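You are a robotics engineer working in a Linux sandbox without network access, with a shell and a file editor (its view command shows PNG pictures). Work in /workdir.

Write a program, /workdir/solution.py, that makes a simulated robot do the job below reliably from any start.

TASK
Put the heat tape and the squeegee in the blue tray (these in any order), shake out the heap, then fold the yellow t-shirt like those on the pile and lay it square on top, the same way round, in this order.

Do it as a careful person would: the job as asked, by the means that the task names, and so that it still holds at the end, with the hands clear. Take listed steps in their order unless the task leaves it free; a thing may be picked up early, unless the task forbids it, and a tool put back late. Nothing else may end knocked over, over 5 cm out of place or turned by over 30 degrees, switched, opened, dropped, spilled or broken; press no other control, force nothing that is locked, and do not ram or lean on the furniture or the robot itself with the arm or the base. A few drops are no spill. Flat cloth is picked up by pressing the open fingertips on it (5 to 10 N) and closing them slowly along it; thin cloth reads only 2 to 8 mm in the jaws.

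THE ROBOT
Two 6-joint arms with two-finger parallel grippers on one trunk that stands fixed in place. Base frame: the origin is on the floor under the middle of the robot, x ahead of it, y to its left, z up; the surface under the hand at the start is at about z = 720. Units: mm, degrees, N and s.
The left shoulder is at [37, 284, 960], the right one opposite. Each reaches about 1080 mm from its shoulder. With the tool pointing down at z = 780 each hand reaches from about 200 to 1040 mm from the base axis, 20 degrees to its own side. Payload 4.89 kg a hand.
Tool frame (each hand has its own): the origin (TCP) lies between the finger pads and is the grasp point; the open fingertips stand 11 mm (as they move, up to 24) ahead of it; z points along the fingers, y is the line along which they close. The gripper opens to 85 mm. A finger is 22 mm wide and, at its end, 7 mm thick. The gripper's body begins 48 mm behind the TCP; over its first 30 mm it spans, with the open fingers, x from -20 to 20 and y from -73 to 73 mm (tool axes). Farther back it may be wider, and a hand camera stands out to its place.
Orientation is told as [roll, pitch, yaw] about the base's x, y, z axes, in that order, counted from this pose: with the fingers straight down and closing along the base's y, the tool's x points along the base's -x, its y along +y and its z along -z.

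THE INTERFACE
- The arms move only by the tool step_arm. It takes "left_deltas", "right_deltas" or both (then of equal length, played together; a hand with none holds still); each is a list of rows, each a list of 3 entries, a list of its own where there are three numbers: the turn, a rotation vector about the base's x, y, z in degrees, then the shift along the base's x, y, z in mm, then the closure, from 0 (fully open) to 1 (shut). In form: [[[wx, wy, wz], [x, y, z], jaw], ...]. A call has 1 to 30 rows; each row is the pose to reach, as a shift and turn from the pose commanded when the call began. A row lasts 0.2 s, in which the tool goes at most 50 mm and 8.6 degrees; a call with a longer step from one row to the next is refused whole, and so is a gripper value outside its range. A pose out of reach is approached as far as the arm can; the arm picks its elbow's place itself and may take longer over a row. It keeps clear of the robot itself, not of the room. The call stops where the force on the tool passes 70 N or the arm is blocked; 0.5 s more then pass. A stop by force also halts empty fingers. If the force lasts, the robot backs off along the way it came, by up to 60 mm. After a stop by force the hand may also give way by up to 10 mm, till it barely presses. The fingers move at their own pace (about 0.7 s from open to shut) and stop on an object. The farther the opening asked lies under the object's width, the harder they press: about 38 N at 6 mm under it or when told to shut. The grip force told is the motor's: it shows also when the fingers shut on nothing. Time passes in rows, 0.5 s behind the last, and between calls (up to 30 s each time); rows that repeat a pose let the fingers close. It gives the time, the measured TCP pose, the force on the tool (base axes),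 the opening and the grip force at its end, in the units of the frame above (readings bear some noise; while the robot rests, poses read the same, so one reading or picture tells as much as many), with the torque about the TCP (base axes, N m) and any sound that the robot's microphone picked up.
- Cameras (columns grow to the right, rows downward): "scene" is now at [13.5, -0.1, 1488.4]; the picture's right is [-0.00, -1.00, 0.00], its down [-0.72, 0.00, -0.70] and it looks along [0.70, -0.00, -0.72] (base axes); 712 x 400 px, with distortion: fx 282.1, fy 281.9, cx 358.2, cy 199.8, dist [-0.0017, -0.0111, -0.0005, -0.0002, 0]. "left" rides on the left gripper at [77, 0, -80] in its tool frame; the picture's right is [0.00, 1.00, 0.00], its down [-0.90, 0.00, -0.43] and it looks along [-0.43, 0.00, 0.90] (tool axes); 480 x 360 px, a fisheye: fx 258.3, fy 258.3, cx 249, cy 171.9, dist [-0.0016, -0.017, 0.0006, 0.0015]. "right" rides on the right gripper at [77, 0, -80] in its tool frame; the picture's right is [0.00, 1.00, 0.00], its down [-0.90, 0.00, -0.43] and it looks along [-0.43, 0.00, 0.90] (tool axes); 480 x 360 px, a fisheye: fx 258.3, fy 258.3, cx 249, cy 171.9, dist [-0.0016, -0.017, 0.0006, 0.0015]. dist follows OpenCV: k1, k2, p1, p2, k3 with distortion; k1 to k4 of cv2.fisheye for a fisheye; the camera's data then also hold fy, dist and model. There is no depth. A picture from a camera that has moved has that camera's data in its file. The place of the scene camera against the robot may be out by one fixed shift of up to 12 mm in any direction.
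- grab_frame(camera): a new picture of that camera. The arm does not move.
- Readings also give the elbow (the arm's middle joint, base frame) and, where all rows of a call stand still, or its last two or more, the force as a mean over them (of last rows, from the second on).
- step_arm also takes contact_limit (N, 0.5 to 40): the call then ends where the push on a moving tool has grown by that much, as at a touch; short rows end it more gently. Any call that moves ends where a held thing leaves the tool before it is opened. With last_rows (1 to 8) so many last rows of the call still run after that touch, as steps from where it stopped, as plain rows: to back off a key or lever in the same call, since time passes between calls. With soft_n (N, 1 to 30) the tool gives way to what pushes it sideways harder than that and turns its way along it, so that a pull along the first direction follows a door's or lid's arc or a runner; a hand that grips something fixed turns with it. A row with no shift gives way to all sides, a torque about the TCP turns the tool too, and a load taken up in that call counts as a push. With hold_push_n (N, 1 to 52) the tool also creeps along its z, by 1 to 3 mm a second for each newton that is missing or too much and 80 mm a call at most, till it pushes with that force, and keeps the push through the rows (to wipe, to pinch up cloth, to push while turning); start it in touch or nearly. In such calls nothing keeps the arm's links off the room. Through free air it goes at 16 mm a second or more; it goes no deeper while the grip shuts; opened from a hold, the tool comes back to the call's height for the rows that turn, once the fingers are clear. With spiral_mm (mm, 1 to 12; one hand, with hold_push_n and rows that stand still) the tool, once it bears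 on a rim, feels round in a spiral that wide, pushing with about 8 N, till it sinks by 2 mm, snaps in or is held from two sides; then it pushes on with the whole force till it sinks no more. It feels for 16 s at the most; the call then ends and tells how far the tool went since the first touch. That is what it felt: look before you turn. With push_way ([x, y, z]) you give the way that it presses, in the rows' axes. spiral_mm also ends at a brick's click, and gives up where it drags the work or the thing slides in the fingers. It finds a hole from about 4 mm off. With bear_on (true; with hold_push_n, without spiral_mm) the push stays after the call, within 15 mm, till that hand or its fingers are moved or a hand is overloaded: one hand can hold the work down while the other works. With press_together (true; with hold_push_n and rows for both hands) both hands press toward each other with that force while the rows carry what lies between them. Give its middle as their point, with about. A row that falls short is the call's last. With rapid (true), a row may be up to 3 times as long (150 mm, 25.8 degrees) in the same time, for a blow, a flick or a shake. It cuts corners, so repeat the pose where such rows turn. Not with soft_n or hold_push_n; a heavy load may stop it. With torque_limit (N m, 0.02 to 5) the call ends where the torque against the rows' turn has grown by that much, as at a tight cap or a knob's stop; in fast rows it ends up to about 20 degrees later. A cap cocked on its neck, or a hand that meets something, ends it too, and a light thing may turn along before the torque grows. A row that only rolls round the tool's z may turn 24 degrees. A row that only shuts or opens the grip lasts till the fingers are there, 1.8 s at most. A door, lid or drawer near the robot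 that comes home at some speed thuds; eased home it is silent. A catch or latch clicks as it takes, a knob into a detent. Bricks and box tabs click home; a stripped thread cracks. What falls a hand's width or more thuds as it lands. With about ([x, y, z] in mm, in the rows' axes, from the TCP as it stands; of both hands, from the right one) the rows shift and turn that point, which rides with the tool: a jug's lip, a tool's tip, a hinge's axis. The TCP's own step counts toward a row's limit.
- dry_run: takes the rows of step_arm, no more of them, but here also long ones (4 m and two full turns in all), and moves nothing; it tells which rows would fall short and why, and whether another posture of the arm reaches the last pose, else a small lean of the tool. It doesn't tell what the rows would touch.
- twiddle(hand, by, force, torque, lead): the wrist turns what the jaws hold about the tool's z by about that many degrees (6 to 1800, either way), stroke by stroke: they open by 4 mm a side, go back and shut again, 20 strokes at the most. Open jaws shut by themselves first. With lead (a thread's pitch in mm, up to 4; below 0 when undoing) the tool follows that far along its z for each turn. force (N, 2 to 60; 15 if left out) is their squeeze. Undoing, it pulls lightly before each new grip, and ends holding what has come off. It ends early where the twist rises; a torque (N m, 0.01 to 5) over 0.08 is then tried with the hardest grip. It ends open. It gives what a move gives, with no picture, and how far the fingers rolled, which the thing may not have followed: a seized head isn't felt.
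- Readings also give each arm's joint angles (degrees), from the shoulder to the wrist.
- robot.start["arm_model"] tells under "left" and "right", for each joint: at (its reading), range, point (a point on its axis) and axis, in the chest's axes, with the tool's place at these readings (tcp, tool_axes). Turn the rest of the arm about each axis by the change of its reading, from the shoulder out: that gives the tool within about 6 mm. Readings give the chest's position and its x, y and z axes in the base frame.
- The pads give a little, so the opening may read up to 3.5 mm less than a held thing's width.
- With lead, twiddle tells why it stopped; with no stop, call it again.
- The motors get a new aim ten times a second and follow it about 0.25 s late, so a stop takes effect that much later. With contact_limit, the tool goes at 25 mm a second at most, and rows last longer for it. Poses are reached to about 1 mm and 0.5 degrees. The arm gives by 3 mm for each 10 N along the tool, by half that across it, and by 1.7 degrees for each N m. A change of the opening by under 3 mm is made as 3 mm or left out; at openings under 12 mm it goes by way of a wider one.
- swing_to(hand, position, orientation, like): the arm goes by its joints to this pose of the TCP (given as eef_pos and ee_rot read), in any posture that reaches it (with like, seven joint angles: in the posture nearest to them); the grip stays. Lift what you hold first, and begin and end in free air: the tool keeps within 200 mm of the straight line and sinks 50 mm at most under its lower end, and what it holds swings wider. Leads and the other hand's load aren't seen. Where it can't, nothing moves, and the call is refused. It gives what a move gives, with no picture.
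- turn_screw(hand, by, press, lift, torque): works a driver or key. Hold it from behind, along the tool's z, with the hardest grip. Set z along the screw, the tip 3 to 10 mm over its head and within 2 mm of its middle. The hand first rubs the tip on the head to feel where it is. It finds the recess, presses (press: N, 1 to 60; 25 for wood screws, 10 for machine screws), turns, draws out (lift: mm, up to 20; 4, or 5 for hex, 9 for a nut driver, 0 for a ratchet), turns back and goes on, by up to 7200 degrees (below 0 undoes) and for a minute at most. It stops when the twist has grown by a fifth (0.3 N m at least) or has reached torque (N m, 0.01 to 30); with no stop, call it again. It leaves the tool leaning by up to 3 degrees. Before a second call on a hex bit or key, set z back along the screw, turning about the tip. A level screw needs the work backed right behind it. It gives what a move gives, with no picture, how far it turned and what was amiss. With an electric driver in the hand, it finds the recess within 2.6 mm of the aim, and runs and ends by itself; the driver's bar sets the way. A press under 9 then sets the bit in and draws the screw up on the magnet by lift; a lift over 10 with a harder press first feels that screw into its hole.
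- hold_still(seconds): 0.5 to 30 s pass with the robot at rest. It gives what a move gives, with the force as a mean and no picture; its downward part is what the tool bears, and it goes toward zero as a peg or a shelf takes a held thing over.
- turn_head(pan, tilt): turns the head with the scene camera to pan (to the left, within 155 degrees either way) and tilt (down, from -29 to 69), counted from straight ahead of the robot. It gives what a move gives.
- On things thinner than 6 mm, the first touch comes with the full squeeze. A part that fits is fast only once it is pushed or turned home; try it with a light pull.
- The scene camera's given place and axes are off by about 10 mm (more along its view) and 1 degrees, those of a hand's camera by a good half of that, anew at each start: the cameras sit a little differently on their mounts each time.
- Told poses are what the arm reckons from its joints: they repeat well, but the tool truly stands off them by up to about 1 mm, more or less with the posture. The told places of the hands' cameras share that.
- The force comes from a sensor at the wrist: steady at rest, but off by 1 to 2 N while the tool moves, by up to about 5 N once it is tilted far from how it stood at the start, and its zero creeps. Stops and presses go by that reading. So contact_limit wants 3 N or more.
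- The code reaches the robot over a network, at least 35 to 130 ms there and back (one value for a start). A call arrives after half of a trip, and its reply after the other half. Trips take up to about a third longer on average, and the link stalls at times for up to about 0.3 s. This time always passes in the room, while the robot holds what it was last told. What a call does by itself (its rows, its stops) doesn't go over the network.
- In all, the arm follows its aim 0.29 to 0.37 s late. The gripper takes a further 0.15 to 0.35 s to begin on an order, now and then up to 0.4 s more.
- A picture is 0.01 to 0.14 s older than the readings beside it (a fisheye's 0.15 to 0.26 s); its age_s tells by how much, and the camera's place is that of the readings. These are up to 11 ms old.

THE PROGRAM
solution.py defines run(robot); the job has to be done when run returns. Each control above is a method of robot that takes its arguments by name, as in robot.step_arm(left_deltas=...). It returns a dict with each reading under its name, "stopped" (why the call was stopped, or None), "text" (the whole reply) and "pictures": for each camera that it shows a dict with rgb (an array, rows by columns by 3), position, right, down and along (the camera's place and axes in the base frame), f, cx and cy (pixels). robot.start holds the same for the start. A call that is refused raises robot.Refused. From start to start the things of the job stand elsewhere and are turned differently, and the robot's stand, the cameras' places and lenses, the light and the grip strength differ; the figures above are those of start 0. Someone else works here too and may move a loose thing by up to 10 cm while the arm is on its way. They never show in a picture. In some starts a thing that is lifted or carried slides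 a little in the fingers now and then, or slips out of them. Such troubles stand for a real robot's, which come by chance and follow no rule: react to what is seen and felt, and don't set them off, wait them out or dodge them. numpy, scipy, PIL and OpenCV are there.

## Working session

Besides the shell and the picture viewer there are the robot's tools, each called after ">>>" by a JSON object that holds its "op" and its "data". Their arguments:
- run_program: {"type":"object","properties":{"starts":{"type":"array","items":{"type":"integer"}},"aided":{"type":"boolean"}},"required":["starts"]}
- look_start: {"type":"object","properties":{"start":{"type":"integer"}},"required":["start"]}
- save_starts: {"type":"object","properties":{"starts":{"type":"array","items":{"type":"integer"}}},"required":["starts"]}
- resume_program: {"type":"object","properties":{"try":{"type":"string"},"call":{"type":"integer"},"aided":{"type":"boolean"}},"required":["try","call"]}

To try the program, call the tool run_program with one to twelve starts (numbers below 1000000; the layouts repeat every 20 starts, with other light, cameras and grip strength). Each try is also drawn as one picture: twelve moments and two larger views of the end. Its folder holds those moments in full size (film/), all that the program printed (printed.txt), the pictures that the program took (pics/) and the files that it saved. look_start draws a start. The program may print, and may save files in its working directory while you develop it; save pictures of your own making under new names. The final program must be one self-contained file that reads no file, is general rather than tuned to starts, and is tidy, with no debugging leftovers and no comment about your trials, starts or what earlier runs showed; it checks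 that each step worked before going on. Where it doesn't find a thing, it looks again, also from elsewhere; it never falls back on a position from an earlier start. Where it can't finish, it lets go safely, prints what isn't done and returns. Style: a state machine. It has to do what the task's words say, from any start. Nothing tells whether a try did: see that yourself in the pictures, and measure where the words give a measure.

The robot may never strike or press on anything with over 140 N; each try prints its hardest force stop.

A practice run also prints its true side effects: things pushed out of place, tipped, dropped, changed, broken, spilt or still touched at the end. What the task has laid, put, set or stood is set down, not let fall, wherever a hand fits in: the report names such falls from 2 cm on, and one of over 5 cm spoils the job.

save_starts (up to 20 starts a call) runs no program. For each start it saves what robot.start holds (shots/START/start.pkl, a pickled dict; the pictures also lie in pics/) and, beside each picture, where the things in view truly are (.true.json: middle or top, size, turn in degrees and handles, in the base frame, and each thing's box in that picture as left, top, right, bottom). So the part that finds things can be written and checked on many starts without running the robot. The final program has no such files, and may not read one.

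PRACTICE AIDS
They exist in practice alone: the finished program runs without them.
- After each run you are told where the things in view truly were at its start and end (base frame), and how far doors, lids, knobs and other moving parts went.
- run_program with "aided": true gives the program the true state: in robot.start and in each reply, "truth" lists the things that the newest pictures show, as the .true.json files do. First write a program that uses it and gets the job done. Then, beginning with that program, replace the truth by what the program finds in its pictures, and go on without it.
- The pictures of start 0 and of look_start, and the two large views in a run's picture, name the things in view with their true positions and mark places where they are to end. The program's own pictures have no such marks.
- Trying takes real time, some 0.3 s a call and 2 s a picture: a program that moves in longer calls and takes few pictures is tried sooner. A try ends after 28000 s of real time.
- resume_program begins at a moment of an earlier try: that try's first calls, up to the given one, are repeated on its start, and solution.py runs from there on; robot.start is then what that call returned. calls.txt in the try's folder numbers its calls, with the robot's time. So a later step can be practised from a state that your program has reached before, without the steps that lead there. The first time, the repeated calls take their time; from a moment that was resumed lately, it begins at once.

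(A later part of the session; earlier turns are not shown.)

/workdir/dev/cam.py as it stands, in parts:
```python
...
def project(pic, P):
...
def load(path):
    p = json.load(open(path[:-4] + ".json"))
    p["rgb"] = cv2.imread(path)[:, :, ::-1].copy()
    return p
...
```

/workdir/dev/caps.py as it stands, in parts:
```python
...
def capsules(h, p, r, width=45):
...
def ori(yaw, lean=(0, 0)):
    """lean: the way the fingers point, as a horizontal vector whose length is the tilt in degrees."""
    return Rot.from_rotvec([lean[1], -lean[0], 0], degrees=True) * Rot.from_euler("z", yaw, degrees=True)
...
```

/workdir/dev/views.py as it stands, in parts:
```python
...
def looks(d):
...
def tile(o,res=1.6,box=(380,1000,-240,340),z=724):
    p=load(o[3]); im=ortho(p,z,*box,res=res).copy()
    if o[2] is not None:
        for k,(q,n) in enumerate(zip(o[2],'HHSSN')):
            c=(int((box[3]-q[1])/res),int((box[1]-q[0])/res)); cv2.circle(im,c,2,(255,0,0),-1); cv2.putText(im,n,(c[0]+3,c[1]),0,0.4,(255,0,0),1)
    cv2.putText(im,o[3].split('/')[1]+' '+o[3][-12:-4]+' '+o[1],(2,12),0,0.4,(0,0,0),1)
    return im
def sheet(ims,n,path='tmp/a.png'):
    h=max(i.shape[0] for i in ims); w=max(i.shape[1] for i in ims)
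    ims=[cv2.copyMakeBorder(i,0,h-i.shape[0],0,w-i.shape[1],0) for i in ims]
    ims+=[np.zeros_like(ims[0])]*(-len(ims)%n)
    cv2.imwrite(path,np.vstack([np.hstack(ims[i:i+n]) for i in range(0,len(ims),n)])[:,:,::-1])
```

View /workdir/tmp/a.png

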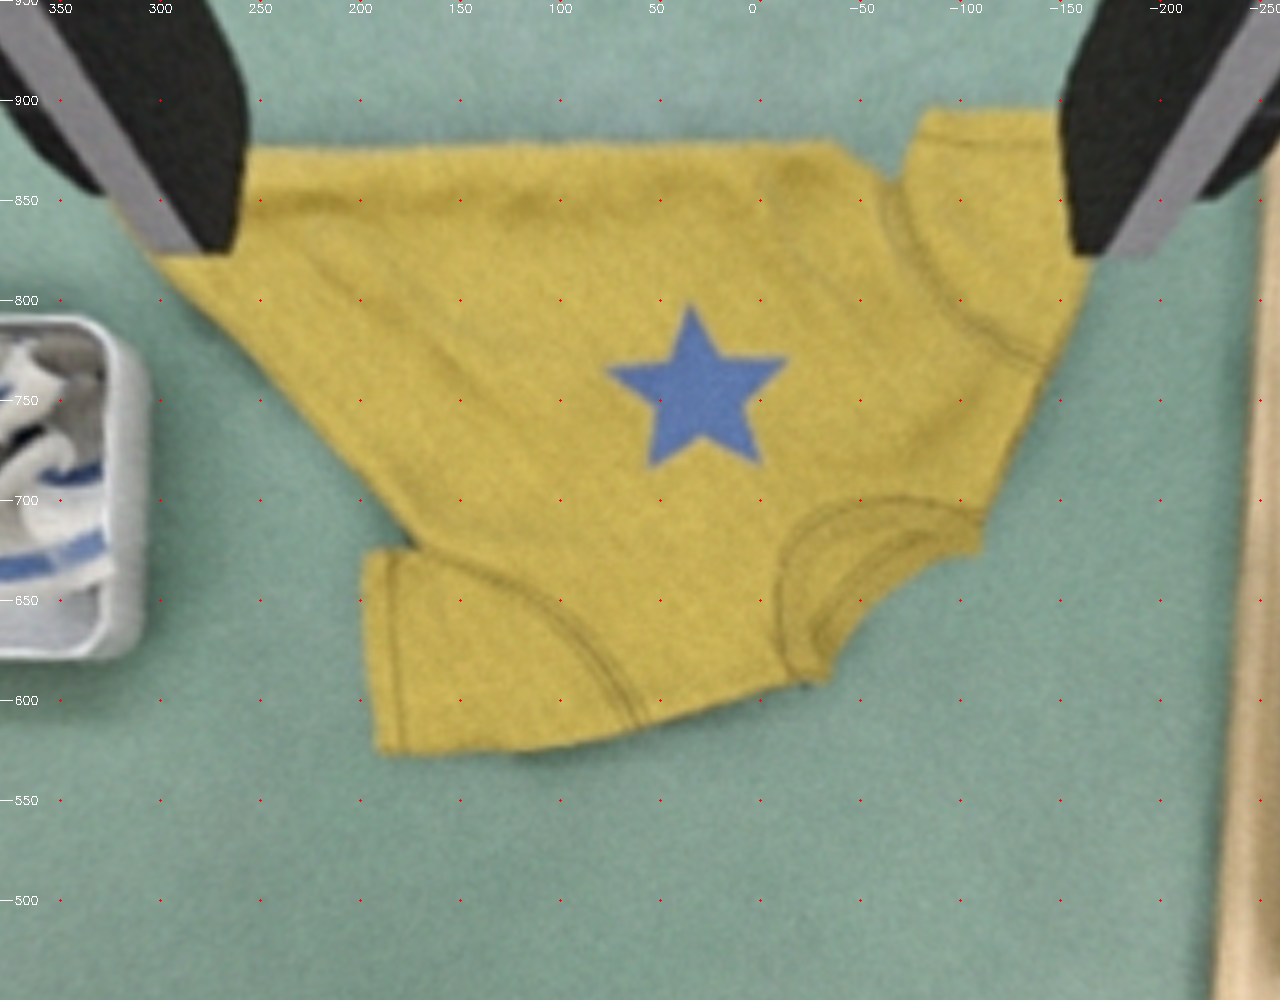

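```bash
cd /workdir; python3 -c "
import sys; sys.path.insert(0,'dev')
from views import *
ims=[]
for k in (0,1):
  for s in (0,1,2,3,5,6,10,11):
    L=[o for o in looks(f'runs/006_start{s}') if o[1]=='tail']
    ims.append(tile(L[k],res=1.3,box=(380,720,-200,300)))
sheet(ims,4)
"
```

```text
(no output)
```

View /workdir/tmp/a.png

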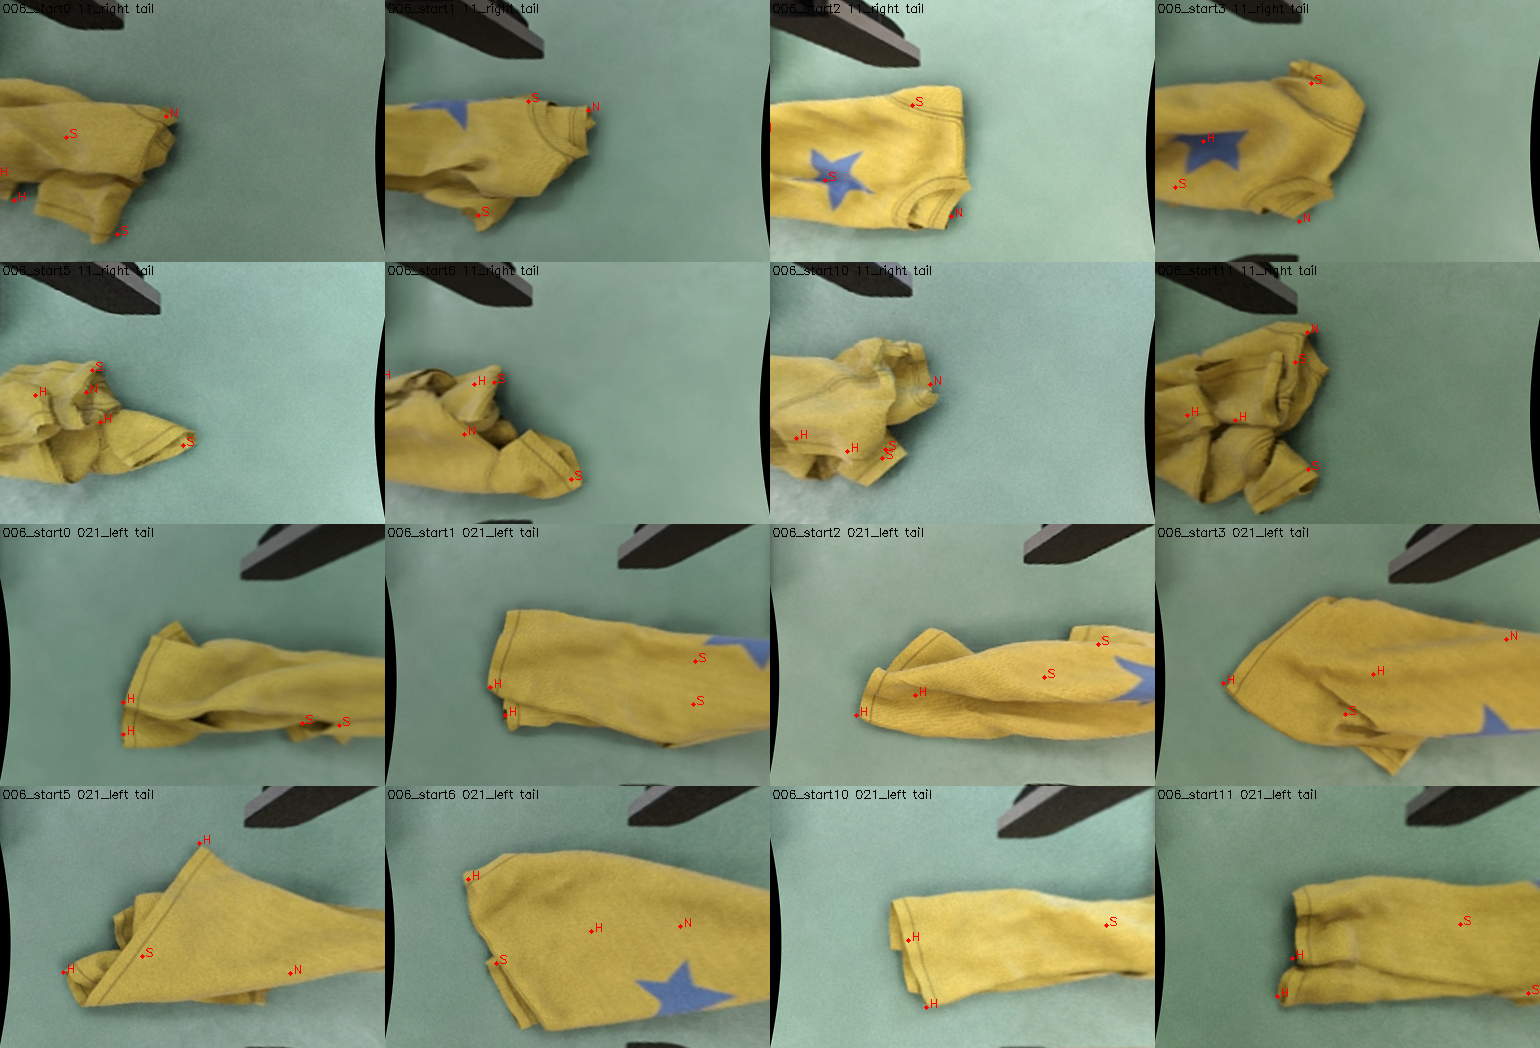

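```bash
cd /workdir; cat > tmp/col.py <<'E'
import sys; sys.path.insert(0,'dev')
from cam import *
import pickle
np.set_printoptions(precision=2,suppress=True,linewidth=200)
def samp(p,P):
    uv=project(p,np.array(P,float)); u,v=np.round(uv).astype(int).T
    ok=(u>2)&(v>2)&(u<p['rgb'].shape[1]-2)&(v<p['rgb'].shape[0]-2)
    return np.median(p['rgb'][v[ok],u[ok]],0) if ok.sum()>len(u)/2 else np.full(3,np.nan)
for s in range(20):
    S=pickle.load(open(f'shots/{s}/start.pkl','rb')); T={t['name']:t for t in json.load(open(f'shots/{s}/pics/000_scene.true.json'))['things'][::-1]}
    b=T['shirt board']; a=np.radians(b['yaw']+90); ax=np.array([np.cos(a),np.sin(a),0]); l=np.array([-ax[1],ax[0],0]); c=np.array(b['centre'])
    p=S['pictures']['scene']
    g=[(i,j) for i in (-6,0,6) for j in (-6,0,6)]
    tab=samp(p,[[x,y,720] for x in range(420,1000,40) for y in range(-150,250,40)])
    pc=np.array(T['folded yellow t-shirt']['centre'])+[0,0,11]
    k=np.array([125,160,140])/tab
    r=[samp(p,[pc+ax*(45+i)+l*(50+j) for i,j in g]),samp(p,[c+ax*(45+i)+l*(-15+j)+[0,0,5] for i,j in g]),samp(p,[pc+ax*(-35+i)+l*j for i,j in g]),samp(p,[np.array(T['tee tray']['top'])+ax*(i+15)+l*j*3 for i,j in g])]
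    f=lambda c:np.array([(min(c[0],c[1])-c[2])/c.max(),c[1]/c[0]])
    print(s,tab,'shirt',f(r[0]),f(r[0]*k),'board',f(r[1]),f(r[1]*k),'star',r[2],'tray',r[3])
E
python3 tmp/col.py; python3 -c "
import sys; sys.path.insert(0,'dev')
from views import *
ims=[cv2.imread(f'shots/{s}/pics/000_right.png')[:,:,::-1] for s in (0,3,7,10,12,17)]
sheet(ims,3)"
```

```text
0 [128.  155.5 137. ] shirt [0.46 0.89] [0.49 0.94] board [0.45 0.89] [0.47 0.94] star [121. 134. 153.] tray [ 65.  91. 135.]
1 [114.5 133.  116.5] shirt [0.42 0.86] [0.46 0.95] board [0.23 0.85] [0.26 0.94] star [150. 141. 115.] tray [ 73.  93. 134.]
2 [132. 149. 135.] shirt [0.42 0.87] [0.49 0.99] board [0.4  0.86] [0.47 0.97] star [103. 119. 154.] tray [ 51.  70. 105.]
3 [108.  134.  116.5] shirt [0.46 0.88] [0.47 0.91] board [0.21 0.89] [0.21 0.91] star [145. 141. 124.] tray [ 65.  91. 138.]Traceback (most recent call last):
  File "/workdir/tmp/col.py", line 11, in <module>
    b=T['shirt board']; a=np.radians(b['yaw']+90); ax=np.array([np.cos(a),np.sin(a),0]); l=np.array([-ax[1],ax[0],0]); c=np.array(b['centre'])
      ~^^^^^^^^^^^^^^^
KeyError: 'shirt board'
```

View /workdir/tmp/a.png

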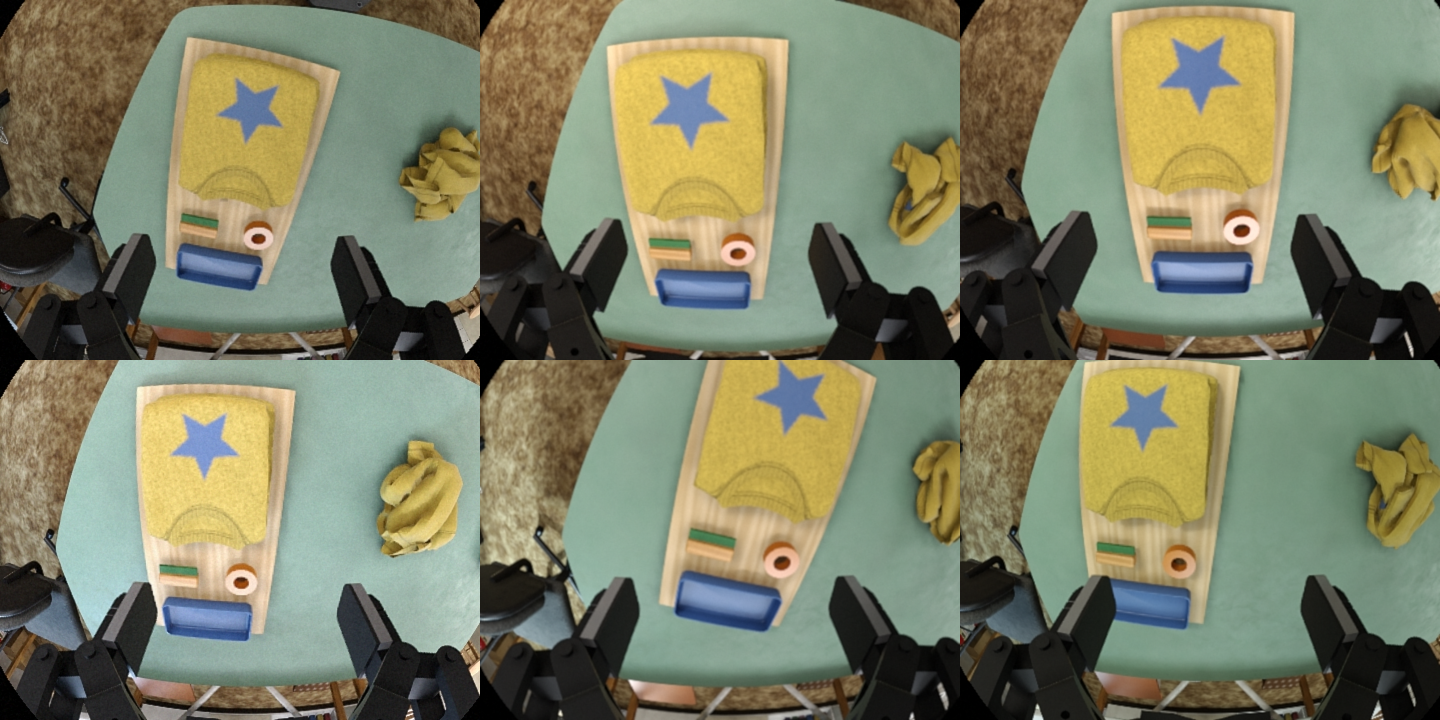

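```bash
cd /workdir; cat > dev/truths.py <<'E'
import json, glob, numpy as np
def things(s):
    T={}
    for f in glob.glob(f'/workdir/shots/{s}/pics/*.true.json'):
        for t in json.load(open(f))['things']:
            if t['name'] not in T or (t['name']=='folded yellow t-shirt' and t['centre'][2]>T[t['name']]['centre'][2]): T[t['name']]=t
    return T
E
cat > tmp/col.py <<'E'
import sys; sys.path.insert(0,'dev')
from cam import *
from truths import *
import pickle
np.set_printoptions(precision=2,suppress=True,linewidth=200)
def samp(p,P):
    uv=project(p,np.array(P,float)); u,v=np.round(uv).astype(int).T
    ok=(u>2)&(v>2)&(u<p['rgb'].shape[1]-2)&(v<p['rgb'].shape[0]-2)
    return np.median(p['rgb'][v[ok],u[ok]],0) if ok.sum()>len(u)/3 else np.full(3,np.nan)
for s in range(20):
    S=pickle.load(open(f'shots/{s}/start.pkl','rb')); T=things(s)
    b=T['blue tray']; a=np.radians(b['yaw']+90); ax=np.array([np.cos(a),np.sin(a),0]); l=np.array([-ax[1],ax[0],0]); c=np.array(b['centre'])-180*ax-[0,0,15]
    p=S['pictures']['right']
    g=[(i,j) for i in (-4,0,4) for j in (-6,0,6)]
    tab=samp(p,[[x,y,720] for x in range(450,800,30) for y in range(-200,-80,20)])
    pc=np.array(T['folded yellow t-shirt']['centre'])+[0,0,11]
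    k=np.array([125,160,140])/tab
    r=[samp(p,[pc+ax*(45+i)+l*(50+j) for i,j in g]),samp(p,[c+ax*(90+i)+l*(8+j) for i,j in g]),samp(p,[pc+ax*(-35+i)+l*j for i,j in g]),samp(p,[np.array(T['tee tray']['top'])+ax*(i+10)+l*j*3 for i,j in g])]
    f=lambda c:np.array([(min(c[0],c[1])-c[2])/c.max(),c[1]/c[0]])
    print(s,tab.astype(int),'shirt',f(r[0]),f(r[0]*k),'board',f(r[1]),f(r[1]*k),'star',r[2],'tray',r[3], 'pile',pc[:2],T['folded yellow t-shirt']['yaw']+90)
E
python3 tmp/col.py
```

```text
0 [124 147 131] shirt [0.45 0.87] [0.49 0.94] board [0.17 0.87] [0.19 0.94] star [ 92. 117. 157.] tray [127. 149. 183.] pile [ 570. -355.] -11.0
1 [144 174 157] shirt [0.46 0.88] [0.5  0.94] board [0.16 0.89] [0.19 0.94] star [110. 139. 191.] tray [143. 165. 209.] pile [ 596. -337.] -2.0
2 [154 179 162] shirt [0.42 0.87] [0.48 0.96] board [0.14 0.88] [0.19 0.97] star [125. 150. 197.] tray [154. 176. 224.] pile [ 570. -341.] 1.0
3 [134 159 138] shirt [0.46 0.87] [0.49 0.93] board [0.19 0.86] [0.2  0.93] star [115. 139. 182.] tray [133. 157. 200.] pile [ 568. -353.] 1.0Traceback (most recent call last):
  File "/workdir/tmp/col.py", line 12, in <module>
    b=T['blue tray']; a=np.radians(b['yaw']+90); ax=np.array([np.cos(a),np.sin(a),0]); l=np.array([-ax[1],ax[0],0]); c=np.array(b['centre'])-180*ax-[0,0,15]
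      ~^^^^^^^^^^^^^
KeyError: 'blue tray'
```

```bash
cd /workdir; python3 - <<'E'
import sys; sys.path.insert(0,'dev')
from truths import *
for s in range(20): print(s, sorted(set(['blue tray','tee tray','shirt board','folded yellow t-shirt','heat tape','squeegee'])-set(things(s))), end='; ')
from views import *
ims=[cv2.imread(f'shots/{s}/pics/000_scene.png')[:,:,::-1] for s in (4,9,13,16)]
sheet(ims,2)
E
sed -i "s/    b=T\['blue tray'\]/    if 'blue tray' not in T or 'tee tray' not in T: continue\n    b=T['blue tray']/" tmp/col.py; python3 tmp/col.py | tail -14
```

```text
0 []; 1 []; 2 []; 3 []; 4 ['blue tray', 'shirt board']; 5 []; 6 []; 7 []; 8 []; 9 []; 10 []; 11 []; 12 []; 13 []; 14 []; 15 []; 16 []; 17 []; 18 []; 19 []; 6 [164 195 175] shirt [0.45 0.87] [0.49 0.94] board [0.17 0.89] [0.21 0.96] star [nan nan nan] tray [144. 176. 226.] pile [ 582. -372.] -6.0
7 [138 165 144] shirt [0.47 0.85] [0.5  0.91] board [0.17 0.87] [0.18 0.93] star [103. 125. 170.] tray [156. 175. 213.] pile [ 609. -351.] 1.0
8 [109 137 121] shirt [0.49 0.89] [0.5  0.91] board [0.19 0.91] [0.2  0.92] star [ 81. 104. 147.] tray [106. 135. 176.] pile [ 591. -379.] -5.0
9 [100 129 118] shirt [0.48 0.91] [0.49 0.9 ] board [0.16 0.92] [0.2  0.91] star [ 72.  98. 143.] tray [ 94. 124. 165.] pile [ 582. -334.] -16.0
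10 [157 186 175] shirt [0.37 0.9 ] [0.44 0.97] board [0.14 0.88] [0.21 0.95] star [125. 152. 209.] tray [136. 159. 207.] pile [ 592. -333.] -3.0
11 [111 134 113] shirt [0.49 0.88] [0.5  0.93] board [0.21 0.88] [0.19 0.93] star [ 88. 111. 141.] tray [107. 128. 155.] pile [ 605. -383.] -2.0
12 [119 145 126] shirt [0.47 0.87] [0.49 0.91] board [0.2  0.87] [0.21 0.92] star [ 95. 119. 162.] tray [134. 157. 196.] pile [ 579. -366.] -14.0
13 [122 144 128] shirt [0.45 0.85] [0.5  0.92] board [0.19 0.86] [0.22 0.93] star [ 99. 121. 165.] tray [107. 134. 176.] pile [ 595. -368.] 7.0
14 [116 142 128] shirt [0.47 0.88] [0.5  0.92] board [0.15 0.88] [0.18 0.92] star [ 86. 113. 156.] tray [105. 131. 169.] pile [ 593. -361.] -6.0
15 [121 153 143] shirt [0.46 0.94] [0.5  0.95] board [0.15 0.94] [0.2  0.95] star [ 94. 126. 177.] tray [132. 163. 210.] pile [ 562. -345.] -1.0
16 [134 168 148] shirt [0.48 0.89] [0.49 0.91] board [0.19 0.89] [0.2  0.91] star [nan nan nan] tray [103. 139. 191.] pile [ 560. -335.] -7.0
17 [118 148 125] shirt [0.51 0.91] [0.5  0.92] board [0.21 0.91] [0.19 0.93] star [100. 127. 164.] tray [ 94. 130. 172.] pile [ 592. -381.] -6.0
18 [123 144 127] shirt [0.46 0.86] [0.5  0.94] board [0.18 0.86] [0.2  0.94] star [ 95. 117. 158.] tray [110. 134. 173.] pile [ 596. -341.] -5.0
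19 [138 171 159] shirt [0.45 0.92] [0.49 0.95] board [0.15 0.92] [0.2  0.95] star [ 95. 127. 175.] tray [143. 168. 208.] pile [ 548. -342.] 0.0
```

View /workdir/tmp/a.png

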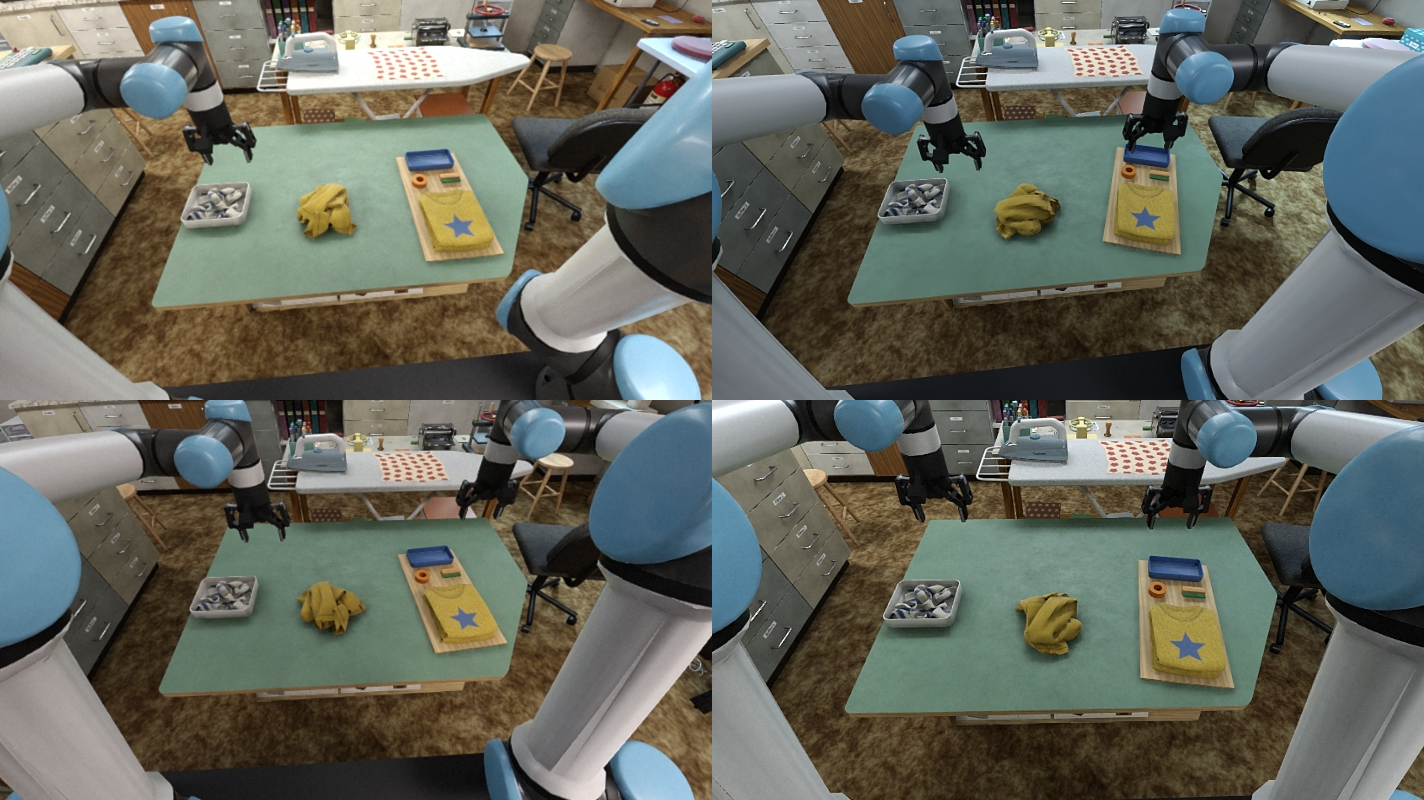

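```bash
cd /workdir; cat > tmp/cov.py <<'E'
import sys; sys.path.insert(0,'dev')
from caps import *
np.set_printoptions(precision=1,suppress=True,linewidth=200)
R0=np.diag([-1.,1,-1]); CAM=np.array([[0,1,0],[-.9,0,-.43],[-.43,0,.9]]); CAM/=np.linalg.norm(CAM,axis=1)[:,None]
def cam(p,r):
    A=r.as_matrix()@R0; return p+A@[77,0,-80], CAM@A.T
def hit(p,r,e,P,z):
    c,M=cam(p,r); d=Rot.from_rotvec(e[3:],degrees=True).apply(M@(P-c))@M; c=c+e[:3]@M
    return (c+d*(z-c[2])/d[2])[:2]
S=np.array([545,-360,771.])
def pose(v):
    yaw,lean,off=v; r=ori(yaw,lean); return S-r.as_matrix()@R0@off,r
def study(V):
    def res(x):
        out=[]
        for k,h in enumerate(('right','left')):
            for v in V[h]:
                p,r=pose(v); out+=list((hit(p,r,x[3+6*k:9+6*k],S,S[2]+x[2])-S[:2]-x[:2])/0.7)
        return np.r_[out,x[3:]/np.tile([4,4,4,.4,.4,.4],2)]
    J=np.array([(res(e*1e-3)-res(e*0))/1e-3 for e in np.eye(15)]).T; C=np.linalg.inv(J.T@J)
    print('star sd',np.sqrt(np.diag(C)[:3]))
    for k,h in enumerate(('right','left')):
        for v in V[h]:
            p,r=pose(v); c,M=cam(p,r); d=M@(S-c); print('  ',h,p,'reach',round(capsules(h,p,r)[1]),'px',np.degrees(np.arctan2(d[:2],d[2]))*4.5+[249,172])
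        for P in ([430,0,724],[540,260,724],[700,-150,724]):
            p=np.array([547,20,1095. if k==0 else 950]); r=ori(0); P=np.array(P,float)
            G=np.array([(hit(p,r,e*1e-3,P,724)-P[:2])/1e-3 for e in np.eye(6)]).T
            print('  err',np.sqrt(np.diag(G@C[3+6*k:9+6*k,3+6*k:9+6*k]@G.T)),end='')
        print()
study({'right':[(0,(0,0),(30,0,100)),(0,(0,0),(30,200,350)),(0,(0,0),(30,-180,350)),(90,(0,-25),(60,0,330)),(90,(0,-25),(30,0,110)),(90,(0,20),(30,0,110)),(180,(0,0),(60,0,330)),(180,(0,0),(30,0,100))],
 'left':[(0,(0,-35),(30,0,130)),(0,(0,-30),(30,-100,380)),(-90,(0,-30),(0,0,350))]})
study({'right':[(0,(0,0),(30,0,100)),(0,(0,0),(30,200,350)),(0,(0,0),(30,-180,350)),(90,(0,-25),(30,0,130)),(150,(0,0),(30,0,130))],
 'left':[(0,(0,-35),(30,0,130)),(0,(0,-30),(30,-100,380))]})
E
python3 tmp/cov.py
```

```text
star sd [0.3 0.3 0.8]
   right [ 575. -360.  871.] reach 388 px [249.  122.9]
   right [ 575. -560. 1121.] reach 237 px [366.4  85.2]
   right [ 575. -180. 1121.] reach 211 px [141.9  85.2]
   right [ 545.  -166.2 1044.7] reach 232 px [249.   67.8]
   right [ 545.  -286.3  858. ] reach 375 px [249.  119.6]
   right [ 545.  -369.4  884.6] reach 414 px [249.  119.6]
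   right [ 485. -360. 1101.] reach 326 px [249.   67.8]
   right [ 515. -360.  871.] reach 445 px [249.  122.9]
  err [0.5 0.4]  err [0.7 0.9]  err [0.9 0.9]
   left [ 575.  -285.4  877.5] reach 150 px [249.  113.9]
   left [ 575.   -83.4 1050.1] reach 219 px [190.8  83.3]
   left [ 545.  -185.  1074.1] reach 170 px [249.  102.8]
  err [1.  0.7]  err [1.6 2.8]  err [2.  2.1]
star sd [0.4 0.5 1.8]
   right [ 575. -360.  871.] reach 388 px [249.  122.9]
   right [ 575. -560. 1121.] reach 237 px [366.4  85.2]
   right [ 575. -180. 1121.] reach 211 px [141.9  85.2]
   right [ 545.  -277.9  876.1] reach 366 px [249.  113.9]
   right [ 519. -345.  901.] reach 426 px [249.  113.9]
  err [0.7 0.6]  err [0.9 1.4]  err [1.4 1.1]
   left [ 575.  -285.4  877.5] reach 150 px [249.  113.9]
   left [ 575.   -83.4 1050.1] reach 219 px [190.8  83.3]
  err [1.2 1.2]  err [2.  3.7]  err [2.2 2.4]
```

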